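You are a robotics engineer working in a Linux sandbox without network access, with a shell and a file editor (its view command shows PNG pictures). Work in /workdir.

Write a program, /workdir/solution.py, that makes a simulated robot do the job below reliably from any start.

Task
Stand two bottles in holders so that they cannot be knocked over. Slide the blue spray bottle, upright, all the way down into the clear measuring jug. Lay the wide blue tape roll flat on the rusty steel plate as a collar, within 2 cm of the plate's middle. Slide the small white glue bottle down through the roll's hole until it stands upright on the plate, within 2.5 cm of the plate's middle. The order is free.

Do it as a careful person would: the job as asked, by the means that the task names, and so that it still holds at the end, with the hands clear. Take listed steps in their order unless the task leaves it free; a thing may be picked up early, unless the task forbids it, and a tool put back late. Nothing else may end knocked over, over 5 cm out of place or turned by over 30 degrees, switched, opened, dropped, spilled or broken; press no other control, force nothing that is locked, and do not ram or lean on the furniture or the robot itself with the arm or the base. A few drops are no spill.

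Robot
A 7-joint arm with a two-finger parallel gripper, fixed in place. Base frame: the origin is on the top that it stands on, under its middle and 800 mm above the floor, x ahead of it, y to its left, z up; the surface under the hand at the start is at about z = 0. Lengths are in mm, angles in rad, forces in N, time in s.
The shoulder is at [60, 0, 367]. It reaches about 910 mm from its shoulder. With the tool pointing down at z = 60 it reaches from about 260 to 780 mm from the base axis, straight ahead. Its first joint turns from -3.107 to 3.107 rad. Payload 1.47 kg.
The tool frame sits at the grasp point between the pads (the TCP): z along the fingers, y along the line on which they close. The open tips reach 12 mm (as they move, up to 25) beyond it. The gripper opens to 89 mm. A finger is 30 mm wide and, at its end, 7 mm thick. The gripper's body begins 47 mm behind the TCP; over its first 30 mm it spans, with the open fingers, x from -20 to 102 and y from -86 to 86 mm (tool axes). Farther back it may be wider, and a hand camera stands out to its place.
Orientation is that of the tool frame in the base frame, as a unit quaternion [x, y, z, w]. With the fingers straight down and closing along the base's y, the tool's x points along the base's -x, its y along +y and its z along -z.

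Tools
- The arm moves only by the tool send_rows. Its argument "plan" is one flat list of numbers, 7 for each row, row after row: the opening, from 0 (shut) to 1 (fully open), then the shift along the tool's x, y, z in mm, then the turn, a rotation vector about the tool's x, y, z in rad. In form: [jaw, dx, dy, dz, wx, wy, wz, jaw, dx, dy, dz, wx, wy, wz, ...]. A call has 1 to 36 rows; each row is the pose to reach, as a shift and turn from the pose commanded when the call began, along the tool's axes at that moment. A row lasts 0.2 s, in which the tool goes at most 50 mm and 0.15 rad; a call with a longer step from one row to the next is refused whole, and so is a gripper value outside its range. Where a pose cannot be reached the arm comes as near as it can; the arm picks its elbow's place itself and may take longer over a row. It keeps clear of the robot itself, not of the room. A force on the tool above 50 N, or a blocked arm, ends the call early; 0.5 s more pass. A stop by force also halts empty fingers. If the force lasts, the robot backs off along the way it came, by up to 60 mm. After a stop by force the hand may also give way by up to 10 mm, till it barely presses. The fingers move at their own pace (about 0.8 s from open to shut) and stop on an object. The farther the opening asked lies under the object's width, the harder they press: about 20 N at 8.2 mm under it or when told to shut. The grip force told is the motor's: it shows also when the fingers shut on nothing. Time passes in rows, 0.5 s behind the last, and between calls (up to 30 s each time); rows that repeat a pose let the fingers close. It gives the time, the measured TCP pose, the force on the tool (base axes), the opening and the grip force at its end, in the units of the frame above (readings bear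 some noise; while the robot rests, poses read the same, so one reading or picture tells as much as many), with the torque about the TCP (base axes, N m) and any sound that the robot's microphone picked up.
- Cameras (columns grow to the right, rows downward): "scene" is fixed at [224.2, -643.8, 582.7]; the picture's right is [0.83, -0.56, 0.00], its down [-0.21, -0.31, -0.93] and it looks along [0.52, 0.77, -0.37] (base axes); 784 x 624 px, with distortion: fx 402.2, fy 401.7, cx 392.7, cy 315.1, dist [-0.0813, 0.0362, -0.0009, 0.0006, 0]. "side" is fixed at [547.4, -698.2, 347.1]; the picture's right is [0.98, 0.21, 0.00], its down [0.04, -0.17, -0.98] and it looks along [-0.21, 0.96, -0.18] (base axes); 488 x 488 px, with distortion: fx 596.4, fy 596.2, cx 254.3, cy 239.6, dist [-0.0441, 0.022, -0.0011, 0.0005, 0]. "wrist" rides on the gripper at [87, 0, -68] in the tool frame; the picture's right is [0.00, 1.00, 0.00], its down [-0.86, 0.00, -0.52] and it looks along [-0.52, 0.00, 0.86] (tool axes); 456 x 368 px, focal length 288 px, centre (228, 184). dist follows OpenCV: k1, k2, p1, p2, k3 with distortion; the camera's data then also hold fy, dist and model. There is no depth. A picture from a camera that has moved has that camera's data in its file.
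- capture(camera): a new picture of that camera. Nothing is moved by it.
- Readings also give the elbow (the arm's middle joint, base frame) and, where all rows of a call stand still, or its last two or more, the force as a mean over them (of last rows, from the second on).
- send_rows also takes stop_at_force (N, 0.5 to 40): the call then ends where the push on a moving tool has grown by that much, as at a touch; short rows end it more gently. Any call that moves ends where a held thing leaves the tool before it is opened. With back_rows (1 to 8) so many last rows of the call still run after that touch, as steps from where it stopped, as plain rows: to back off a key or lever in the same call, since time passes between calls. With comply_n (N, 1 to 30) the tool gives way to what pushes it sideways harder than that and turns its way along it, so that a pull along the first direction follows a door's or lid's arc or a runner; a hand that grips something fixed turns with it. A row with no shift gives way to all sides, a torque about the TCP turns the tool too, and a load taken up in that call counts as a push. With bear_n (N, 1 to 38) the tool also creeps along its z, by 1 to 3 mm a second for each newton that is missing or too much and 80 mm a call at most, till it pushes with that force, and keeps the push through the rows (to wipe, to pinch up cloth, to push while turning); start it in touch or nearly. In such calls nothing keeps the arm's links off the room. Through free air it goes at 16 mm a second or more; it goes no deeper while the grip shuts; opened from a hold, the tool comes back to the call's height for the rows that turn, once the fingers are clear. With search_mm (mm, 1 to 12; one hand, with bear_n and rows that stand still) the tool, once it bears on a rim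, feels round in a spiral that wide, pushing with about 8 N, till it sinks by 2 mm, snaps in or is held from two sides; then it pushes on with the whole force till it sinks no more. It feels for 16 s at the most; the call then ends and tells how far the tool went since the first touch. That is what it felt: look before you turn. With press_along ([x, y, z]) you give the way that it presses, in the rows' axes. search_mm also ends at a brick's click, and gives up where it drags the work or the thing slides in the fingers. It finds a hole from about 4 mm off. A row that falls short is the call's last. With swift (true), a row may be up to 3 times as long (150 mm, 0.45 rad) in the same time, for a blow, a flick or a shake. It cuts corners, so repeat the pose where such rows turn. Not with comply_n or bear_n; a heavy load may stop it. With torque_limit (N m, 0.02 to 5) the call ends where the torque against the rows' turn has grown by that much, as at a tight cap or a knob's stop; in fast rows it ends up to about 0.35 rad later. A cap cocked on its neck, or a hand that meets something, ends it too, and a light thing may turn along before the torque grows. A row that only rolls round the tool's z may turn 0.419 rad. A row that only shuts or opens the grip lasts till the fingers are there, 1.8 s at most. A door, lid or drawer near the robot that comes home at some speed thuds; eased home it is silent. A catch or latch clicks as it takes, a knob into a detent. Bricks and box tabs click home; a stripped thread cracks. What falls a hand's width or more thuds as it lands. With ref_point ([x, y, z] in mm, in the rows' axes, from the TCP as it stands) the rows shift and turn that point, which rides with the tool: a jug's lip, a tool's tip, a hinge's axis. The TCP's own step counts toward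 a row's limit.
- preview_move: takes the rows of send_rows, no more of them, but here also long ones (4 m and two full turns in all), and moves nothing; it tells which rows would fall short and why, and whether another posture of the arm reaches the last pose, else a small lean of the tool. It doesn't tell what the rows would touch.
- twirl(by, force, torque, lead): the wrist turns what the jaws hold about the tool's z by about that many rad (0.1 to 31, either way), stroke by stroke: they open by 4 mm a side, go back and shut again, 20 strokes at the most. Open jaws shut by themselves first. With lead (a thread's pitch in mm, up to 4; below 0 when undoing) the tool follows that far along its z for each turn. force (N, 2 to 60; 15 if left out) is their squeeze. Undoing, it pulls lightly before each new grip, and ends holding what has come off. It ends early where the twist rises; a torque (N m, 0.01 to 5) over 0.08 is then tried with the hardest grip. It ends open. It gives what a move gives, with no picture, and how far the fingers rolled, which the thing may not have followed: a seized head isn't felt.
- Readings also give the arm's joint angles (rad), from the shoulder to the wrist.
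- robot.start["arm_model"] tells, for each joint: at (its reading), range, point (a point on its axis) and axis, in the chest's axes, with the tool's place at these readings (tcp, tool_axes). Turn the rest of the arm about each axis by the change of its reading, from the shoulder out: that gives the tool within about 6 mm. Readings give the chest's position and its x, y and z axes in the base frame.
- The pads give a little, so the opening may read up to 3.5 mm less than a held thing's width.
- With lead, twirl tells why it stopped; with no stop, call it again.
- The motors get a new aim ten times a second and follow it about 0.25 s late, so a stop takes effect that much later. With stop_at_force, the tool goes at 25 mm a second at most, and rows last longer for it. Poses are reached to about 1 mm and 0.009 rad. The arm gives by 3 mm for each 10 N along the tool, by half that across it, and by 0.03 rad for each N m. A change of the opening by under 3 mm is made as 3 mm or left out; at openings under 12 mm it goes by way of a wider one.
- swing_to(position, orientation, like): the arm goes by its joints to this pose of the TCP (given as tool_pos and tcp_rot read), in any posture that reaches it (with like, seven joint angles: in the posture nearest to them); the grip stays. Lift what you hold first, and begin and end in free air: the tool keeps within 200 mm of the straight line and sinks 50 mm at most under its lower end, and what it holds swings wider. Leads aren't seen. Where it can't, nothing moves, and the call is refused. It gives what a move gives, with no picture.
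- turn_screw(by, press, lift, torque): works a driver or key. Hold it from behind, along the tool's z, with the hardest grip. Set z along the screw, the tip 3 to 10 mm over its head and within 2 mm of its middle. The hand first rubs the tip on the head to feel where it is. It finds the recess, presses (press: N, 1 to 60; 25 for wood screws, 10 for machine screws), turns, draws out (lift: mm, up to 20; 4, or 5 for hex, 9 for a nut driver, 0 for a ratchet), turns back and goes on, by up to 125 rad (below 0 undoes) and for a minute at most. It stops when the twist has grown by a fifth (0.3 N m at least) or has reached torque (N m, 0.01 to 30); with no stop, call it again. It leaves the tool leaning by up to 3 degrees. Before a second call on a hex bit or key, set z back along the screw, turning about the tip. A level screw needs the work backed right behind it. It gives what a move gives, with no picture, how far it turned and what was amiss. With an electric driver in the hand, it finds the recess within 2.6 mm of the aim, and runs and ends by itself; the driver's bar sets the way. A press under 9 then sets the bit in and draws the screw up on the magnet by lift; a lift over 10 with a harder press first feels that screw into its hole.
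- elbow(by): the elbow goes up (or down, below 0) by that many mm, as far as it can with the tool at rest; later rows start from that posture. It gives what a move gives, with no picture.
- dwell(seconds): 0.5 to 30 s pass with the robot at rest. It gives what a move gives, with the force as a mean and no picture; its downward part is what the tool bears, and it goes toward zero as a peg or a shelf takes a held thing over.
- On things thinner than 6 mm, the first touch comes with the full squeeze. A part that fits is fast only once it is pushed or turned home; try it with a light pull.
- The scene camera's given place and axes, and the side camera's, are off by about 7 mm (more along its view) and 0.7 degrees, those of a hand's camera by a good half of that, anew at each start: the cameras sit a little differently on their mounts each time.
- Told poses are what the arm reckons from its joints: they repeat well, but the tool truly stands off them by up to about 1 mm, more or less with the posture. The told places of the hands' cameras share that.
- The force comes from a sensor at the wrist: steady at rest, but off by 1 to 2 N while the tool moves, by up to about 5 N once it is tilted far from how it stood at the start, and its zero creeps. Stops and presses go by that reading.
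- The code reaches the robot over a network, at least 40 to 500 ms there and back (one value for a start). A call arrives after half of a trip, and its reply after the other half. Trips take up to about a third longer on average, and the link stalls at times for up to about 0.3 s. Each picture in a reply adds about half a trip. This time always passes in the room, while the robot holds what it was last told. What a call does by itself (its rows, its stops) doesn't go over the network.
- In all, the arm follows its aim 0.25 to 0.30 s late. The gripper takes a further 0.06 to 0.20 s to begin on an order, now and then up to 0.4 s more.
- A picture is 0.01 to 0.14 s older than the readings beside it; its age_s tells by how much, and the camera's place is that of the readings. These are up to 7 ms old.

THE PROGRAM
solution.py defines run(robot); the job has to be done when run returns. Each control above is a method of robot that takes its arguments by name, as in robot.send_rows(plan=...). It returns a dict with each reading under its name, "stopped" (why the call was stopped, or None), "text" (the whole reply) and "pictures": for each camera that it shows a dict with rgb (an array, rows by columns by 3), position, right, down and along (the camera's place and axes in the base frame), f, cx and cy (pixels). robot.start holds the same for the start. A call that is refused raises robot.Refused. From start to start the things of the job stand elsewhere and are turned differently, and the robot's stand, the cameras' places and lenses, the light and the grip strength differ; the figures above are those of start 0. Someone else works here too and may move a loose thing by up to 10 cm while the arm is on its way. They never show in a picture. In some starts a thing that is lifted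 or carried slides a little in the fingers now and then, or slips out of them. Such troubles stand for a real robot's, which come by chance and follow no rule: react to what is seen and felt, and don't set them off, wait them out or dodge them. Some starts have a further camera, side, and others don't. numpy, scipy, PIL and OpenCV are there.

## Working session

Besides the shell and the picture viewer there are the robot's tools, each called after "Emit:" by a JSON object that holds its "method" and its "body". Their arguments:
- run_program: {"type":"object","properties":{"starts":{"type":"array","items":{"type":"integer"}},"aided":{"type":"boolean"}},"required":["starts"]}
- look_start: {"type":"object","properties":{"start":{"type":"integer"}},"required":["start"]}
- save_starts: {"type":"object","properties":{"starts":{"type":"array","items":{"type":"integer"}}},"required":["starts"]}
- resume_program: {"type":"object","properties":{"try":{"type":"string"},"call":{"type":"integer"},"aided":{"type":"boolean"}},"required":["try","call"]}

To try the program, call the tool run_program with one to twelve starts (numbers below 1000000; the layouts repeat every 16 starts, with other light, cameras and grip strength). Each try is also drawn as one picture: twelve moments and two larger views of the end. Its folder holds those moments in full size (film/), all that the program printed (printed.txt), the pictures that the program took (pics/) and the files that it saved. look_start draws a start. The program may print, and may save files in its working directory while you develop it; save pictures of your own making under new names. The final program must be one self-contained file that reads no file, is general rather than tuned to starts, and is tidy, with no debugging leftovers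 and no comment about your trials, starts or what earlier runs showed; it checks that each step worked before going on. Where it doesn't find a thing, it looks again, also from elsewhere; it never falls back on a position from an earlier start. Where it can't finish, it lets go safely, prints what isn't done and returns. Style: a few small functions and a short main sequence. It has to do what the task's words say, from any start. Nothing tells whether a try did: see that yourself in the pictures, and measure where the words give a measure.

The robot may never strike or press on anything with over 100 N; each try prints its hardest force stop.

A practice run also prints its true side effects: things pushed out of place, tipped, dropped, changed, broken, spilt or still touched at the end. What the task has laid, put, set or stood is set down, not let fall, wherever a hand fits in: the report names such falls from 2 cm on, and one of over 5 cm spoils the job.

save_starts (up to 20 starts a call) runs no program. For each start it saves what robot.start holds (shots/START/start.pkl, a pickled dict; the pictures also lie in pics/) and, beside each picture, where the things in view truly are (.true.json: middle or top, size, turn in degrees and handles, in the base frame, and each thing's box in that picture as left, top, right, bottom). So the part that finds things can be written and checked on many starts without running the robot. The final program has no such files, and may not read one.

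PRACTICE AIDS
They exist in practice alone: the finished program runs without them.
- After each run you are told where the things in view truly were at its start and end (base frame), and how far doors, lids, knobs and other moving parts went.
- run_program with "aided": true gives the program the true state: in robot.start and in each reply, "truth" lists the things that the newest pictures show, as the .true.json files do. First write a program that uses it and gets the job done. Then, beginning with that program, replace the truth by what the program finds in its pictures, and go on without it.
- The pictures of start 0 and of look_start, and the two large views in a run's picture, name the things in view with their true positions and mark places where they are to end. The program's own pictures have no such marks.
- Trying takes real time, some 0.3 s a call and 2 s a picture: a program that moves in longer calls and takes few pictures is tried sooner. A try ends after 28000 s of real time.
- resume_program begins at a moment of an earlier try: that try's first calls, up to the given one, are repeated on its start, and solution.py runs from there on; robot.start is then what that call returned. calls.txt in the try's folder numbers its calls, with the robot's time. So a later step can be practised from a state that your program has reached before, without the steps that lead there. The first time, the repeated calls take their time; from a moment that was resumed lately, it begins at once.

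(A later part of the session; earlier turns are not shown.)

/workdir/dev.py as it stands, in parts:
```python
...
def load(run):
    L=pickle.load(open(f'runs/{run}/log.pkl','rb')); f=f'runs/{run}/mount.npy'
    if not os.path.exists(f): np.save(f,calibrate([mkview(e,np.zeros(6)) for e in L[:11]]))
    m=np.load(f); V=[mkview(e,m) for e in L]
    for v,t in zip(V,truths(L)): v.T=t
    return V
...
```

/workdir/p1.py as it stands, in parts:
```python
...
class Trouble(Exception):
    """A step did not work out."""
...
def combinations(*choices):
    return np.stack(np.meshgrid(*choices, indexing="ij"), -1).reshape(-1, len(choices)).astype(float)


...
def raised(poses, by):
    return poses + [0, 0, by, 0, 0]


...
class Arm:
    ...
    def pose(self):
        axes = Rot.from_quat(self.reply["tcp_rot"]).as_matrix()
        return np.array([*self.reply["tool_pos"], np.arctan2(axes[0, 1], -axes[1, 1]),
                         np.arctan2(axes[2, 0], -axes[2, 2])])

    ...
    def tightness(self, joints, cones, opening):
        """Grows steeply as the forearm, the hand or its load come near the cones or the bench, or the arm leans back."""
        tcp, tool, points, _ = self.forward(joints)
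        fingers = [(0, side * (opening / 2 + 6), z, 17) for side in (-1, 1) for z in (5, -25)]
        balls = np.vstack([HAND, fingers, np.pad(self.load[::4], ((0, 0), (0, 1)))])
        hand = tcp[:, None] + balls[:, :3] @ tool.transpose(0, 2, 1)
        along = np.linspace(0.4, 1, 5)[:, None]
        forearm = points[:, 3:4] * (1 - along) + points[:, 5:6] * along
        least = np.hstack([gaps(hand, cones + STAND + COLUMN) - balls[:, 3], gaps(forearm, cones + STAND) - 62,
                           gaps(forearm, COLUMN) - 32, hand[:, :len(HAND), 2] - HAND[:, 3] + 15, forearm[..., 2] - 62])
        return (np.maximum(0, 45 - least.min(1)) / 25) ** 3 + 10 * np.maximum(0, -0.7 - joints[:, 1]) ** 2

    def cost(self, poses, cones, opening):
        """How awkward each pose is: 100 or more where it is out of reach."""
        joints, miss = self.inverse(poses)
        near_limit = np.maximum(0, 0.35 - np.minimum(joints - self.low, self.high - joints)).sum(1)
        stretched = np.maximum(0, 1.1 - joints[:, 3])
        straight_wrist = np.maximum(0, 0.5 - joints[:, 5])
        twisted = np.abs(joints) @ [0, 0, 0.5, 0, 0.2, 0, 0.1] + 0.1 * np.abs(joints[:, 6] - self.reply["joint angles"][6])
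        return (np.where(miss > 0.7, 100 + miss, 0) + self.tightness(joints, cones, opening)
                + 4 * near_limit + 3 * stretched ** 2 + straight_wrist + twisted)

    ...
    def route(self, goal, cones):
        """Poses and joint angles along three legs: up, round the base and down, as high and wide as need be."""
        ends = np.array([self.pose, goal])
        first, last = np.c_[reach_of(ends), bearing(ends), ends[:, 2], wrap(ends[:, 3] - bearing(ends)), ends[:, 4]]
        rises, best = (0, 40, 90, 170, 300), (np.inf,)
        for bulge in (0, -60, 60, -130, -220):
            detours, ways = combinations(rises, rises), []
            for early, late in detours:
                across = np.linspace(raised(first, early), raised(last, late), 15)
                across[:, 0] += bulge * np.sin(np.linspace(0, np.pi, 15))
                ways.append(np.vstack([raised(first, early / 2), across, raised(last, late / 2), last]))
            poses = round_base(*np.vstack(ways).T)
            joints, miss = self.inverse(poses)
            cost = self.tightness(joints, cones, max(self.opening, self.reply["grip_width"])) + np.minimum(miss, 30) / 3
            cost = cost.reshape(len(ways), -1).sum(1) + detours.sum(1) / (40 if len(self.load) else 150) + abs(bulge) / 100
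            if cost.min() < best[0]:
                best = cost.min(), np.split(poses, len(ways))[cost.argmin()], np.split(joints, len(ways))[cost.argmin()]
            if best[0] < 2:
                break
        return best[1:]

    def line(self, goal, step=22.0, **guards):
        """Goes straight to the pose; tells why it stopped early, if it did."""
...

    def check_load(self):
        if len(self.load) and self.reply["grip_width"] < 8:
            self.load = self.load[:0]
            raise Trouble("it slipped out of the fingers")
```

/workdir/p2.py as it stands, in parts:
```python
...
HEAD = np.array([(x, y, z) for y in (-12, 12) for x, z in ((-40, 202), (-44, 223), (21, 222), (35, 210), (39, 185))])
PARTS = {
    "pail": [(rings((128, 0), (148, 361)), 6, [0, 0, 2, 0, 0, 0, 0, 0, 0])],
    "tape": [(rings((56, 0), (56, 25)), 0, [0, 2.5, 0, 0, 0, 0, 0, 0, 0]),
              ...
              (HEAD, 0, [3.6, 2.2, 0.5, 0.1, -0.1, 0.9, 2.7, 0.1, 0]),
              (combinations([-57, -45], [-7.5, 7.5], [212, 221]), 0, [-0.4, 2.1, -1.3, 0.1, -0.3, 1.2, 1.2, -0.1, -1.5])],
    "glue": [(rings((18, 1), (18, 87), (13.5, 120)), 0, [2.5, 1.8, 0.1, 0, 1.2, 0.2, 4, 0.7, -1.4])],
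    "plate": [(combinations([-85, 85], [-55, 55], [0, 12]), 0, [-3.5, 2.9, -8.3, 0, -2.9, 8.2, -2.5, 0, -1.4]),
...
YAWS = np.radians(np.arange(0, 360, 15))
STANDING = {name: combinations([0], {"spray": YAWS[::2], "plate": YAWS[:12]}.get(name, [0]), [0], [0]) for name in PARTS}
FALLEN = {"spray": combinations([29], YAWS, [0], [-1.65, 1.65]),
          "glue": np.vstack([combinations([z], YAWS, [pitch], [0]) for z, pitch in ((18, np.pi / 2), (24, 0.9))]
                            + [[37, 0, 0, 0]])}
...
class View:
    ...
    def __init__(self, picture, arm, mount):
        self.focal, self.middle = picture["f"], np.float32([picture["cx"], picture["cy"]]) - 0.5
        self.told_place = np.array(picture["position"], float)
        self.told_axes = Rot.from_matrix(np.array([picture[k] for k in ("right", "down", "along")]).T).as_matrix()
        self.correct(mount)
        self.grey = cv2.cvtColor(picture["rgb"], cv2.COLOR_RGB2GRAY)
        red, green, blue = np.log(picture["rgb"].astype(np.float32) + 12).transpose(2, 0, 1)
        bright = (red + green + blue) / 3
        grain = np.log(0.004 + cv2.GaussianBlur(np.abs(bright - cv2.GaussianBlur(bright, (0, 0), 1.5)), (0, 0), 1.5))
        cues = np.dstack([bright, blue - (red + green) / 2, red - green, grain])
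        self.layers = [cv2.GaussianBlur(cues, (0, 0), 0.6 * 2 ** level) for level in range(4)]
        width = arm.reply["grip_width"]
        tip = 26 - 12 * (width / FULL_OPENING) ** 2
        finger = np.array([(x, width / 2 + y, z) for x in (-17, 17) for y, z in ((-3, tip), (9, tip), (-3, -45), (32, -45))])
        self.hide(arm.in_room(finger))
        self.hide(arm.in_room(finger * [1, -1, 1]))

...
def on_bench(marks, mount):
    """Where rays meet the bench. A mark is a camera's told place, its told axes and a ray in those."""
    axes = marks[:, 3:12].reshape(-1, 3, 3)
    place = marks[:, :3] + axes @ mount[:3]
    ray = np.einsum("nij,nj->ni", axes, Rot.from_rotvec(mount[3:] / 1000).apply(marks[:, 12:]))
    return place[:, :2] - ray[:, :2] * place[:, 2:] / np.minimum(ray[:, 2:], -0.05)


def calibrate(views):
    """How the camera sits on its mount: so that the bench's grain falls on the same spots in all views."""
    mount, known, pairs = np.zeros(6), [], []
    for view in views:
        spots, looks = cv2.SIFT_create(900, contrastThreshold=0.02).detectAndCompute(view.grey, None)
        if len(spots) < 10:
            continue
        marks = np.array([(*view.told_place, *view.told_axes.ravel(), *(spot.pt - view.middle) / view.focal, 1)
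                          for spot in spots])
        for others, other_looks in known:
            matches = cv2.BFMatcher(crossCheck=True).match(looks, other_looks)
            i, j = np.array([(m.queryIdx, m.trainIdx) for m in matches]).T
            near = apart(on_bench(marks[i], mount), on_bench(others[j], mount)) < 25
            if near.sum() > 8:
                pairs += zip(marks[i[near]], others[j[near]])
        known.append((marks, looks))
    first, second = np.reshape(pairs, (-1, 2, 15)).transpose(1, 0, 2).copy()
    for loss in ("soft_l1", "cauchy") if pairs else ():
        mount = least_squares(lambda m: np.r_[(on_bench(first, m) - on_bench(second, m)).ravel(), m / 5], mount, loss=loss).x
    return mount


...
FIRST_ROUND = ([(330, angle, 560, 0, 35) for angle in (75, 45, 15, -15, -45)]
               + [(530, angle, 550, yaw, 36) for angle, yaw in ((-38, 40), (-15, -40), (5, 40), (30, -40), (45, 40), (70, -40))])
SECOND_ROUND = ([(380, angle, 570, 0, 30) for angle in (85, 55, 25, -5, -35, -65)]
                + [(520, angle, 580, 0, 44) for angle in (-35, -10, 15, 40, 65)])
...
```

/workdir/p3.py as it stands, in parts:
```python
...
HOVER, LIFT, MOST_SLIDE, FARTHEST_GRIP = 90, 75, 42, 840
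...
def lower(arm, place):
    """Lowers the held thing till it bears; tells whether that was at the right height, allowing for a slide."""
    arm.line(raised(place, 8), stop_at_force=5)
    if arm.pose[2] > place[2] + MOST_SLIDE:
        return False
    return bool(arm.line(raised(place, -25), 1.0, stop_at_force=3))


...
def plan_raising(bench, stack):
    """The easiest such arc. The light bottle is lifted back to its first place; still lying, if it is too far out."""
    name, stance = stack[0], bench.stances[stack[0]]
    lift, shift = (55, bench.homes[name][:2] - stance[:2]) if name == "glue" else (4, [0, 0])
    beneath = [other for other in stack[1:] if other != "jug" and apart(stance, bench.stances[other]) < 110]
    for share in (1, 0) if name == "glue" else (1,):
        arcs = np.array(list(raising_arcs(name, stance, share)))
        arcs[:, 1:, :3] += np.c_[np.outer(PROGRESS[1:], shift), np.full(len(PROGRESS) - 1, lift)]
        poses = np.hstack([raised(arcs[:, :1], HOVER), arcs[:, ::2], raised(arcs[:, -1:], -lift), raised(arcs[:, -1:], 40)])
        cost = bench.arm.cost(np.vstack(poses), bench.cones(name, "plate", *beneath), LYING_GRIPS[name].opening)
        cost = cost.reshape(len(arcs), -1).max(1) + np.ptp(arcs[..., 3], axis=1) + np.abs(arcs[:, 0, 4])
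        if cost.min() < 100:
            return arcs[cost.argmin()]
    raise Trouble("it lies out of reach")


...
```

```bash
cd /workdir && for r in 014_start19 017_start20 018_start20; do echo == $r; grep -B5 -A3 "left the tool" runs/$r/dbg.txt | cut -c1-260; done; for r in 014_start19 015_start16 014_start20 015_start41 014_start16; do echo == $r;  awk '/glue .\?0\.|glue/ && /^has_moved/ {n++} n==2 {print}' runs/$r/dbg.txt | sed -n 2,12p | cut -c1-170; done
```

```text
== 014_start19
has_moved [30] 0.1s glue False [-2.   1.3  0.3]
      send_rows t=214.0 [383.4, 423.3, 88.5] q=[ 0.9  0.6  0.   2.  -0.   0.6  1.1] F=[0.3, 0.1, 0.4] w=75.9  
search_near [31] 0.0s glue 0.24 [272.5  385.95   2.62   0.     0.     0.  ] err [-112.5  -36.1    2.6]
has_moved [31] 0.1s glue False [-2.   1.3  0.3]
      send_rows t=216.0 [383.3, 423.0, 88.1] q=[ 0.9  0.6  0.   2.  -0.   0.6  1.1] F=[0.0, -0.1, 0.7] w=35.7  
      send_rows t=217.7 [383.0, 423.1, 157.5] q=[ 0.9  0.4  0.   2.  -0.   0.7  1.1] F=[0.0, -0.1, -0.8] w=25.5 stopped in row 7: the held thing left the tool; the commanded pose is now the measured one 
route [31] 0.1s [447.14 376.97 177.77   0.54   0.  ] zmax 178.0
      send_rows t=219.4 [425.2, 393.6, 171.0] q=[ 0.7  0.4  0.1  2.  -0.1  0.8  0.5] F=[0.0, 0.2, 0.5] w=0.0 stopped in row 6: the held thing left the tool; the commanded pose is now the measured one 
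      send_rows t=221.4 [425.4, 393.5, 171.0] q=[ 0.7  0.4  0.1  2.  -0.1  0.8  0.5] F=[0.2, 0.2, 0.6] w=75.9  
      send_rows t=223.0 [424.8, 392.7, 260.5] q=[ 0.7  0.3  0.1  1.9 -0.   1.   0.5] F=[0.0, -0.3, 0.5] w=75.9  
      send_rows t=224.6 [425.0, 393.4, 260.6] q=[ 0.7  0.3  0.1  1.9 -0.   1.   0.5] F=[0.1, -0.1, 0.3] w=88.9  
== 017_start20
search_near [26] 0.0s glue 0.32 [470.13 564.27   0.56   0.     0.     0.  ] err [1.1 0.3 0.6]
has_moved [26] 0.1s glue False [-0.1  1.   0. ]
      send_rows t=205.3 [468.7, 564.8, 88.0] q=[ 1.2  1.1 -0.1  1.  -0.5  1.   1.8] F=[0.6, 1.4, -0.5] w=36.0  
      send_rows t=207.6 [468.9, 565.0, 161.8] q=[ 1.2  1.  -0.1  1.  -0.5  1.1  1.8] F=[0.4, 1.1, -2.2] w=36.0  
route [26] 0.1s [649.14 573.28 177.99   0.77   0.53] zmax 178.0
      send_rows t=209.8 [539.6, 573.5, 169.7] q=[ 1.   1.  -0.1  1.2 -0.6  0.7  1.3] F=[0.2, 1.0, 0.0] w=0.0 stopped in row 6: the held thing left the tool; the commanded pose is now the measured one 
      send_rows t=212.1 [539.8, 573.3, 169.5] q=[ 1.   1.  -0.1  1.2 -0.6  0.7  1.3] F=[0.2, 1.1, 0.2] w=75.6  
      send_rows t=213.9 [539.6, 573.5, 259.2] q=[ 1.   0.8 -0.   1.1 -0.5  0.9  1.2] F=[-0.1, 1.6, -0.3] w=75.6  
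      send_rows t=215.6 [539.7, 573.7, 259.3] q=[ 1.   0.8 -0.   1.1 -0.5  0.9  1.2] F=[0.2, 1.1, -0.1] w=88.7  
== 018_start20
search_near [30] 0.0s glue 0.31 [470.18 564.14   0.62   0.     0.     0.  ] err [1.2 0.1 0.6]
has_moved [30] 0.1s glue False [0.  1.1 0. ]
      send_rows t=415.4 [468.9, 565.1, 87.9] q=[ 1.2  1.1 -0.1  1.  -0.5  1.   1.8] F=[0.6, 1.7, -0.8] w=35.6  
      send_rows t=417.7 [468.7, 565.1, 162.0] q=[ 1.2  1.  -0.1  1.1 -0.5  1.1  1.8] F=[0.3, 1.7, -1.4] w=35.6  
route [30] 0.1s [647.6  572.97 177.88   0.77   0.52] zmax 178.0
      send_rows t=419.5 [520.5, 571.2, 167.5] q=[ 1.1  1.  -0.1  1.2 -0.5  0.8  1.4] F=[0.3, 1.5, 0.0] w=8.4 stopped in row 5: the held thing left the tool; the commanded pose is now the measured one 
route [30] 0.1s [469.02 565.15 163.02  -0.45   0.52] zmax 168.0
      send_rows t=421.3 [469.0, 565.6, 164.1] q=[ 1.2  1.  -0.1  1.1 -0.5  1.1  1.8] F=[0.6, 1.4, -0.3] w=0.0  
      send_rows t=423.6 [469.0, 565.1, 162.7] q=[ 1.2  1.  -0.1  1.1 -0.5  1.1  1.8] F=[0.6, 1.6, -0.5] w=75.6  
== 014_start19
      send_rows t=216.0 [383.3, 423.0, 88.1] q=[ 0.9  0.6  0.   2.  -0.   0.6  1.1] F=[0.0, -0.1, 0.7] w=35.7  
      send_rows t=217.7 [383.0, 423.1, 157.5] q=[ 0.9  0.4  0.   2.  -0.   0.7  1.1] F=[0.0, -0.1, -0.8] w=25.5 stopped in row 7: the held thing left the tool; the comman
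route [31] 0.1s [447.14 376.97 177.77   0.54   0.  ] zmax 178.0
      send_rows t=219.4 [425.2, 393.6, 171.0] q=[ 0.7  0.4  0.1  2.  -0.1  0.8  0.5] F=[0.0, 0.2, 0.5] w=0.0 stopped in row 6: the held thing left the tool; the commanded
      send_rows t=221.4 [425.4, 393.5, 171.0] q=[ 0.7  0.4  0.1  2.  -0.1  0.8  0.5] F=[0.2, 0.2, 0.6] w=75.9  
      send_rows t=223.0 [424.8, 392.7, 260.5] q=[ 0.7  0.3  0.1  1.9 -0.   1.   0.5] F=[0.0, -0.3, 0.5] w=75.9  
      send_rows t=224.6 [425.0, 393.4, 260.6] q=[ 0.7  0.3  0.1  1.9 -0.   1.   0.5] F=[0.1, -0.1, 0.3] w=88.9  
route [31] 0.1s [415.74 384.07 286.14   0.82   0.42] zmax 286.0
      swing_to t=226.3 [415.8, 384.0, 286.3] q=[ 0.7 -0.   0.1  2.3  0.   0.4 -0. ] F=[-0.2, 0.4, 0.4] w=88.9  
route [32] 0.1s [469.29 383.49 281.53  -0.22   0.14] zmax 286.0
      swing_to t=228.1 [447.0, 383.7, 283.6] q=[ 0.8  0.2  0.   2.1 -0.2  0.7  0.8] F=[0.2, -0.4, 0.3] w=88.9  
== 015_start16
      send_rows t=238.6 [443.1, 392.6, 88.8] q=[ 0.9  0.6 -0.   1.9 -0.2  0.6  1.8] F=[-0.2, 0.3, 0.5] w=35.9  
      send_rows t=240.8 [442.9, 393.3, 162.3] q=[ 0.9  0.5 -0.   1.9 -0.2  0.8  1.8] F=[-0.6, 0.4, -0.8] w=35.9  
route [31] 0.1s [516.98 502.2  178.79   0.84   0.18] zmax 179.0
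      send_rows t=243.1 [475.8, 439.9, 169.9] q=[ 0.8  0.6  0.1  1.8 -0.3  0.7  1.1] F=[-0.4, 0.7, -1.1] w=35.9  
      send_rows t=245.1 [501.7, 478.2, 174.9] q=[ 0.6  0.7  0.2  1.6 -0.3  0.7  0.5] F=[-0.4, 0.2, -0.5] w=35.9  
      send_rows t=246.7 [516.7, 501.2, 178.7] q=[ 0.6  0.8  0.4  1.4 -0.3  0.8  0.2] F=[-0.4, 0.1, -0.9] w=35.9  
      send_rows t=248.7 [516.2, 501.6, 178.7] q=[ 0.6  0.8  0.4  1.4 -0.3  0.8  0.2] F=[-0.5, 0.2, 0.4] w=76.4  
      send_rows t=250.0 [516.2, 501.6, 178.8] q=[ 0.6  0.8  0.4  1.4 -0.3  0.8  0.2] F=[-0.4, 0.2, 0.3] w=76.4  
      send_rows t=251.8 [516.5, 501.7, 269.0] q=[ 0.6  0.7  0.4  1.4 -0.3  1.   0.1] F=[-0.6, 0.1, 0.0] w=76.4  
      send_rows t=253.5 [516.4, 501.8, 268.9] q=[ 0.6  0.7  0.4  1.4 -0.3  1.   0.1] F=[-0.5, 0.1, 0.1] w=88.8  
route [31] 0.1s [506.15 492.05 286.14   0.83   0.42] zmax 286.0
== 014_start20
      send_rows t=213.8 [469.4, 564.6, 87.5] q=[ 1.2  1.1 -0.1  1.1 -0.5  1.   1.8] F=[0.4, 0.7, -0.3] w=36.0  
      send_rows t=216.2 [469.0, 564.6, 163.3] q=[ 1.2  1.  -0.1  1.1 -0.5  1.1  1.8] F=[0.4, 1.7, -1.8] w=35.6  
route [26] 0.1s [581.06 570.75 177.41   0.77   0.52] zmax 177.0
      send_rows t=218.9 [532.6, 571.2, 172.2] q=[ 0.9  0.9 -0.   1.3 -0.6  0.6  1.1] F=[0.5, 0.7, -1.3] w=35.6  
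      send_rows t=220.7 [564.6, 570.3, 174.7] q=[ 0.7  0.9  0.2  1.3 -0.6  0.4  0.7] F=[0.4, 0.3, -0.8] w=35.6  
      send_rows t=222.2 [580.7, 571.3, 177.7] q=[ 0.6  1.   0.3  1.3 -0.5  0.5  0.4] F=[-0.1, 0.1, -0.2] w=35.6  
      swing_to t=223.8 [581.1, 570.8, 176.8] q=[ 0.9  0.9 -0.   1.3 -0.   0.4  0.1] F=[0.0, -0.2, -0.7] w=35.6  
      send_rows t=225.7 [581.1, 571.1, 177.0] q=[ 0.9  0.9 -0.   1.3 -0.   0.4  0.1] F=[-0.1, 0.1, 0.6] w=75.6  
      send_rows t=227.2 [581.1, 571.0, 176.9] q=[ 0.9  0.9 -0.   1.3 -0.   0.4  0.1] F=[0.0, -0.1, 0.8] w=75.6  
      send_rows t=229.0 [581.2, 570.7, 266.9] q=[ 0.9  0.8 -0.   1.3 -0.   0.6  0.1] F=[-0.4, 0.3, 0.6] w=75.6  
      send_rows t=230.9 [581.4, 570.8, 267.2] q=[ 0.8  0.8 -0.   1.3 -0.   0.6  0.1] F=[-0.1, -0.1, 0.3] w=88.3  
== 015_start41
      send_rows t=185.6 [484.4, 327.8, 89.1] q=[ 0.6  0.6  0.1  2.   0.2  0.6 -1.8] F=[-0.2, 0.2, 0.0] w=36.0  
      send_rows t=187.6 [483.8, 327.3, 162.8] q=[ 0.5  0.4  0.1  2.   0.2  0.8 -1.8] F=[-0.3, 0.2, -1.2] w=36.0  
route [26] 0.1s [521.19 484.01 178.97   0.86   0.17] zmax 179.0
      send_rows t=189.6 [504.4, 391.6, 169.7] q=[ 0.7  0.5 -0.1  1.8  0.3  0.7 -1.2] F=[-0.1, 0.1, -1.0] w=36.0  
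      send_rows t=191.2 [516.4, 449.1, 175.3] q=[ 0.9  0.6 -0.2  1.6  0.3  0.7 -0.6] F=[-0.1, -0.2, -1.3] w=36.0  
      send_rows t=192.5 [521.1, 484.1, 179.8] q=[ 1.   0.7 -0.3  1.5  0.3  0.8 -0.2] F=[-0.1, -0.1, -1.2] w=36.0  
      send_rows t=194.1 [520.9, 484.3, 179.7] q=[ 1.   0.7 -0.3  1.5  0.3  0.8 -0.2] F=[-0.4, 0.1, -0.1] w=75.6  
      send_rows t=195.3 [520.9, 484.3, 179.7] q=[ 1.   0.7 -0.3  1.5  0.3  0.8 -0.2] F=[-0.2, 0.1, -0.3] w=75.6  
      send_rows t=197.0 [521.2, 483.9, 269.5] q=[ 1.   0.6 -0.3  1.4  0.2  1.  -0.2] F=[-0.3, 0.2, -0.4] w=75.6  
      send_rows t=198.6 [521.3, 483.9, 269.3] q=[ 1.   0.6 -0.3  1.4  0.2  1.  -0.2] F=[-0.2, 0.2, -0.2] w=88.8  
route [26] 0.1s [512.04 474.37 286.14   0.81   0.42] zmax 286.0
== 014_start16
      send_rows t=242.1 [442.1, 392.6, 88.2] q=[ 0.7  0.6  0.1  1.9  0.2  0.6 -1.8] F=[0.0, 0.1, 0.3] w=35.9  
      send_rows t=244.3 [442.2, 392.4, 163.2] q=[ 0.7  0.5  0.1  1.9  0.2  0.8 -1.8] F=[0.0, 0.2, -0.9] w=35.9  
route [34] 0.1s [519.88 514.57 178.17   0.85   0.17] zmax 178.0
      send_rows t=246.6 [477.6, 443.6, 169.0] q=[ 0.8  0.6 -0.1  1.7  0.3  0.7 -1.1] F=[-0.6, -0.2, -1.3] w=35.9  
      send_rows t=248.7 [503.8, 487.6, 175.2] q=[ 1.   0.7 -0.2  1.5  0.3  0.8 -0.5] F=[0.0, 0.2, -1.2] w=35.9  
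      send_rows t=250.4 [519.0, 515.2, 178.4] q=[ 1.1  0.8 -0.3  1.4  0.3  0.8 -0.2] F=[-0.1, -0.1, -1.0] w=35.9  
      send_rows t=252.3 [519.7, 514.7, 177.6] q=[ 1.1  0.8 -0.3  1.4  0.3  0.8 -0.2] F=[-0.4, 0.2, 0.0] w=75.6  
      send_rows t=253.7 [519.7, 514.7, 177.7] q=[ 1.1  0.8 -0.3  1.4  0.3  0.8 -0.2] F=[-0.4, 0.3, 0.0] w=75.6  
      send_rows t=255.5 [519.6, 514.8, 268.3] q=[ 1.1  0.7 -0.3  1.3  0.2  1.  -0.1] F=[-0.3, 0.1, 0.1] w=75.6  
      send_rows t=257.0 [519.5, 515.1, 268.4] q=[ 1.1  0.7 -0.3  1.3  0.2  1.  -0.1] F=[-0.3, 0.0, 0.1] w=88.8  
route [34] 0.1s [510.82 504.76 286.14   0.84   0.42] zmax 286.0
```

```bash
cd /workdir && python3 - <<'EOF'
p1 = open('p1.py').read()
a = p1.index('    def check_load(self):')
p1 = p1[:a] + '''    def check_load(self):
        """Raises if the held thing has slipped; what still hangs by its tip is first set straight down."""
        if not len(self.load) or self.reply["grip_width"] > 8 and "left the tool" not in str(self.reply["stopped"]):
            return
        self.load = self.load[:0]
        for depth in (4, self.pose[2]):
            if self.reply["grip_width"] > 8:
                self.line(raised(self.pose, -depth), 2.0, stop_at_force=3)
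        raise Trouble("it slipped out of the fingers")
'''
open('p1.py', 'w').write(p1)
p3 = open('p3.py').read()
p3 = p3.replace('(55, bench.homes', '(48, bench.homes')
p3 = p3.replace('"""Lowers the held thing till it bears; tells whether that was at the right height, allowing for a slide."""',
                '"""Lowers the hand till it or its load bears; tells whether that was at the right height, allowing for a slide."""')
open('p3.py', 'w').write(p3)
EOF
cat p1.py p2.py p3.py > solution.py; awk 'length>120 {print FILENAME": "FNR": "length}' p1.py p2.py p3.py; python3 -m pyflakes solution.py 2>&1 | head
```

```text
p1.py: 156: 121
p1.py: 173: 123
p1.py: 196: 123
p2.py: 14: 122
p2.py: 29: 121
p2.py: 71: 125
p2.py: 201: 125
p2.py: 207: 129
p3.py: 164: 124
python3.13: No module named pyflakes
```

```bash
cd /workdir && python3 - <<'EOF'
def sub(f, pairs):
    s = open(f).read()
    for a, b in pairs:
        assert s.count(a) == 1, (f, a)
        s = s.replace(a, b)
    open(f, 'w').write(s)
sub('p1.py', [
('"""Grows steeply as the forearm, the hand or its load come near the cones or the bench, or the arm leans back."""',
 '"""Grows steeply as forearm, hand or load come near the cones or the bench, or the arm leans back."""'),
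('''        twisted = np.abs(joints) @ [0, 0, 0.5, 0, 0.2, 0, 0.1] + 0.1 * np.abs(joints[:, 6] - self.reply["joint angles"][6])
''', '''        twisted = np.abs(joints) @ [0, 0, 0.5, 0, 0.2, 0, 0.1]
        rolled = np.abs(joints[:, 6] - self.reply["joint angles"][6])
'''),
('straight_wrist + twisted)', 'straight_wrist + twisted + 0.1 * rolled)'),
('''            cost = cost.reshape(len(ways), -1).sum(1) + detours.sum(1) / (40 if len(self.load) else 150) + abs(bulge) / 100
''', '''            cost = cost.reshape(len(ways), -1).sum(1)
            cost += detours.sum(1) / (40 if len(self.load) else 150) + abs(bulge) / 100
'''),
])
sub('p2.py', [
('''    "glue": [(rings''', '''    "glue": [(rings'''),
('''              (combinations([-57, -45], [-7.5, 7.5], [212, 221]), 0, [-0.4, 2.1, -1.3, 0.1, -0.3, 1.2, 1.2, -0.1, -1.5])],
''', '''              (NOZZLE, 0, [-0.4, 2.1, -1.3, 0.1, -0.3, 1.2, 1.2, -0.1, -1.5])],
'''),
('''PARTS = {
''', '''NOZZLE = combinations([-57, -45], [-7.5, 7.5], [212, 221])
PARTS = {
'''),
('''STANDING = {name: combinations([0], {"spray": YAWS[::2], "plate": YAWS[:12]}.get(name, [0]), [0], [0]) for name in PARTS}
''', '''STANDING = {name: combinations([0], {"spray": YAWS[::2], "plate": YAWS[:12]}.get(name, [0]), [0], [0])
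            for name in PARTS}
'''),
('''        finger = np.array([(x, width / 2 + y, z) for x in (-17, 17) for y, z in ((-3, tip), (9, tip), (-3, -45), (32, -45))])
''', '''        finger = np.array([(x, width / 2 + y, z) for x in (-17, 17)
                           for y, z in ((-3, tip), (9, tip), (-3, -45), (32, -45))])
'''),
('''    for loss in ("soft_l1", "cauchy") if pairs else ():
        mount = least_squares(lambda m: np.r_[(on_bench(first, m) - on_bench(second, m)).ravel(), m / 5], mount, loss=loss).x
''', '''    for loss in ("soft_l1", "cauchy") if pairs else ():
        mount = least_squares(lambda m: np.r_[(on_bench(first, m) - on_bench(second, m)).ravel(), m / 5],
                              mount, loss=loss).x
'''),
('''               + [(530, angle, 550, yaw, 36) for angle, yaw in ((-38, 40), (-15, -40), (5, 40), (30, -40), (45, 40), (70, -40))])
''', '''               + [(530, angle, 550, yaw, 36) for angle, yaw in zip((-38, -15, 5, 30, 45, 70), (40, -40) * 3)])
'''),
])
sub('p3.py', [
('''        poses = np.hstack([raised(arcs[:, :1], HOVER), arcs[:, ::2], raised(arcs[:, -1:], -lift), raised(arcs[:, -1:], 40)])
''', '''        first, last = arcs[:, :1], arcs[:, -1:]
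        poses = np.hstack([raised(first, HOVER), arcs[:, ::2], raised(last, -lift), raised(last, 40)])
'''),
])
EOF
cat p1.py p2.py p3.py > solution.py; awk 'length>120 {print FILENAME": "FNR": "length}' p1.py p2.py p3.py; python3 - <<'EOF'
import ast,re
src=open('/workdir/solution.py').read(); t=ast.parse(src)
names=[n.name for n in ast.walk(t) if isinstance(n,(ast.FunctionDef,ast.ClassDef))]+[x.id for n in t.body if isinstance(n,ast.Assign) for tg in n.targets for x in ast.walk(tg) if isinstance(x,ast.Name)]
print([n for n in set(names) if len(re.findall(r'\b'+n+r'\b',src))<2])
import sys; sys.path.insert(0,'/workdir'); import solution; print(solution.FIRST_ROUND)
EOF
sed -n '/^def raising_arcs/,$p' p3.py
```

```text
['run']
[(330, 75, 560, 0, 35), (330, 45, 560, 0, 35), (330, 15, 560, 0, 35), (330, -15, 560, 0, 35), (330, -45, 560, 0, 35), (530, -38, 550, 40, 36), (530, -15, 550, -40, 36), (530, 5, 550, 40, 36), (530, 30, 550, -40, 36), (530, 45, 550, 40, 36), (530, 70, 550, -40, 36)]
def raising_arcs(name, stance, share):
    """Ways to grip a fallen bottle and tip it up by a share of its tilt, about the edge of its foot, with a swivel."""
    grip, axis = LYING_GRIPS[name], thing_axes(stance)[:, 2]
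    heading, tipping = np.arctan2(axis[1], axis[0]), PROGRESS * tilt(stance) * share
    hinge = np.array([np.sin(heading), -np.cos(heading), 0])
    pivot = np.maximum(stance[:3] + grip.radius * np.cross(axis, hinge), [-np.inf, -np.inf, 0])
    for side, lean, swivel in combinations([-1, 1], np.radians(np.arange(-30, 51, 10)), AROUND[2::3]):
        start = np.r_[stance[:3] + grip.along * axis, heading + np.pi * (side < 0), lean]
        tcp = start[:3] - tool_axes(start)[:, 2] * (fingertip_room(lean) - min(start[2], grip.radius)) / np.cos(lean)
        turns = Rot.from_rotvec(np.outer(PROGRESS ** 2, [0, 0, swivel])) * Rot.from_rotvec(np.outer(tipping, hinge))
        if -1 < lean + side * tipping[-1] < 1.7:
            yield np.c_[pivot + turns.apply(tcp - pivot), start[3] + PROGRESS ** 2 * swivel, lean + side * tipping]


def plan_raising(bench, stack):
    """The easiest such arc. The light bottle is lifted back to its first place; still lying, if it is too far out."""
    name, stance = stack[0], bench.stances[stack[0]]
    lift, shift = (48, bench.homes[name][:2] - stance[:2]) if name == "glue" else (4, [0, 0])
    beneath = [other for other in stack[1:] if other != "jug" and apart(stance, bench.stances[other]) < 110]
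    for share in (1, 0) if name == "glue" else (1,):
        arcs = np.array(list(raising_arcs(name, stance, share)))
        arcs[:, 1:, :3] += np.c_[np.outer(PROGRESS[1:], shift), np.full(len(PROGRESS) - 1, lift)]
        first, last = arcs[:, :1], arcs[:, -1:]
        poses = np.hstack([raised(first, HOVER), arcs[:, ::2], raised(last, -lift), raised(last, 40)])
        cost = bench.arm.cost(np.vstack(poses), bench.cones(name, "plate", *beneath), LYING_GRIPS[name].opening)
        cost = cost.reshape(len(arcs), -1).max(1) + np.ptp(arcs[..., 3], axis=1) + np.abs(arcs[:, 0, 4])
        if cost.min() < 100:
            return arcs[cost.argmin()]
    raise Trouble("it lies out of reach")


def stand_up(bench, stack, arc):
    arm, name = bench.arm, stack[0]
    grip, stance = LYING_GRIPS[name], bench.stances[name]
    take(bench, stack, arc[0], grip)
    foot = arm.in_tool(stance[:3])
    for pose in arc[1:]:
        arm.line(pose)
    arm.line(raised(arm.pose, -25 - arm.in_room(foot)[2]), 1.0, stop_at_force=3)
    bench.stances[name] = np.r_[arm.in_room(foot)[:2], 0, stance[3] + arc[-1, 3] - arc[0, 3], 0, 0]
    arm.load = arm.load[:0]
    arm.set_opening(grip.opening)
    arm.line(np.r_[arm.in_room([0, 0, -75]), arm.pose[3:]])


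def plan_pull(bench):
    """The pose at which shut fingers rest on the near wall of the roll."""
    stance = bench.stances["tape"]
    poses = round_base(*combinations([reach_of(stance) - 49], [bearing(stance)], [stance[2] + 25],
                                     np.radians(np.arange(-30, 31, 10)), np.radians(np.arange(35, 66, 5))).T)
    poses[:, :3] -= tool_axes(poses) @ FINGERTIP
    cost, pose = bench.arm.easiest(poses, HOVER, bench.cones("tape", "plate"), 0)
    if cost > 100:
        raise Trouble("it is out of reach")
    return pose


def pull_closer(bench, stack, pose):
    """Slides a thing that is too far out to be gripped toward the robot."""
    arm, inward = bench.arm, -70 * np.array([np.cos(bearing(pose)), np.sin(bearing(pose)), 0, 0, 0])
    expect_no(arm.travel(raised(pose, HOVER), bench.cones()))
    arm.set_opening(0)
    if not lower(arm, pose):
        raise Trouble("the fingers missed it")
    arm.line(arm.pose + inward, 4.0, bear_n=8, press_along=arm.in_tool(arm.pose[:3] - [0, 0, 1]).tolist())
    arm.line(raised(arm.pose, 15))
    bench.stances[stack[0]][:2] += inward[:2]


def is_stacked(bench, stack):
    """Whether the first thing was set down and is seen upright in the middle of all beneath it."""
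    if len(stack) == 1:
        return True
    stance = bench.stances[stack[0]]
    return (stack[0] in bench.set_down and tilt(stance) < TOPPLED and is_stacked(bench, stack[1:])
            and all(apart(stance, bench.stances[other]) < 15 for other in stack[1:]))


def build(bench, stack):
    """Looks, and takes the step that is needed, until the stack is seen to stand."""
    name = stack[0]
    for _ in range(8):
        bench.locate(stack)
        if is_stacked(bench, stack):
            return
        if name in FALLEN and tilt(bench.stances[name]) > TOPPLED:
            step, plan = stand_up, plan_raising(bench, stack)
        elif name == "tape" and reach_of(bench.stances[name]) > FARTHEST_GRIP:
            step, plan = pull_closer, plan_pull(bench)
        elif is_stacked(bench, stack[1:]):
            step, plan = carry, plan_pick(bench, stack)
        else:
            build(bench, stack[1:])
            continue
        try:
            step(bench, stack, plan)
        except Trouble as trouble:
            print(f"{name}: {trouble}")
        let_go(bench.arm, GRIPS[name].opening)
    raise Trouble("too many attempts")


def run(robot):
    bench, undone = Bench(Arm(robot)), {}
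    bench.survey()
    for stack in STACKS + STACKS[:1]:
        try:
            build(bench, stack)
            undone.pop(stack, None)
        except Trouble as trouble:
            undone[stack] = f"Not done: {stack[0]} to {stack[1]} ({trouble})"
    print("\n".join(undone.values()) or "Done.")
```

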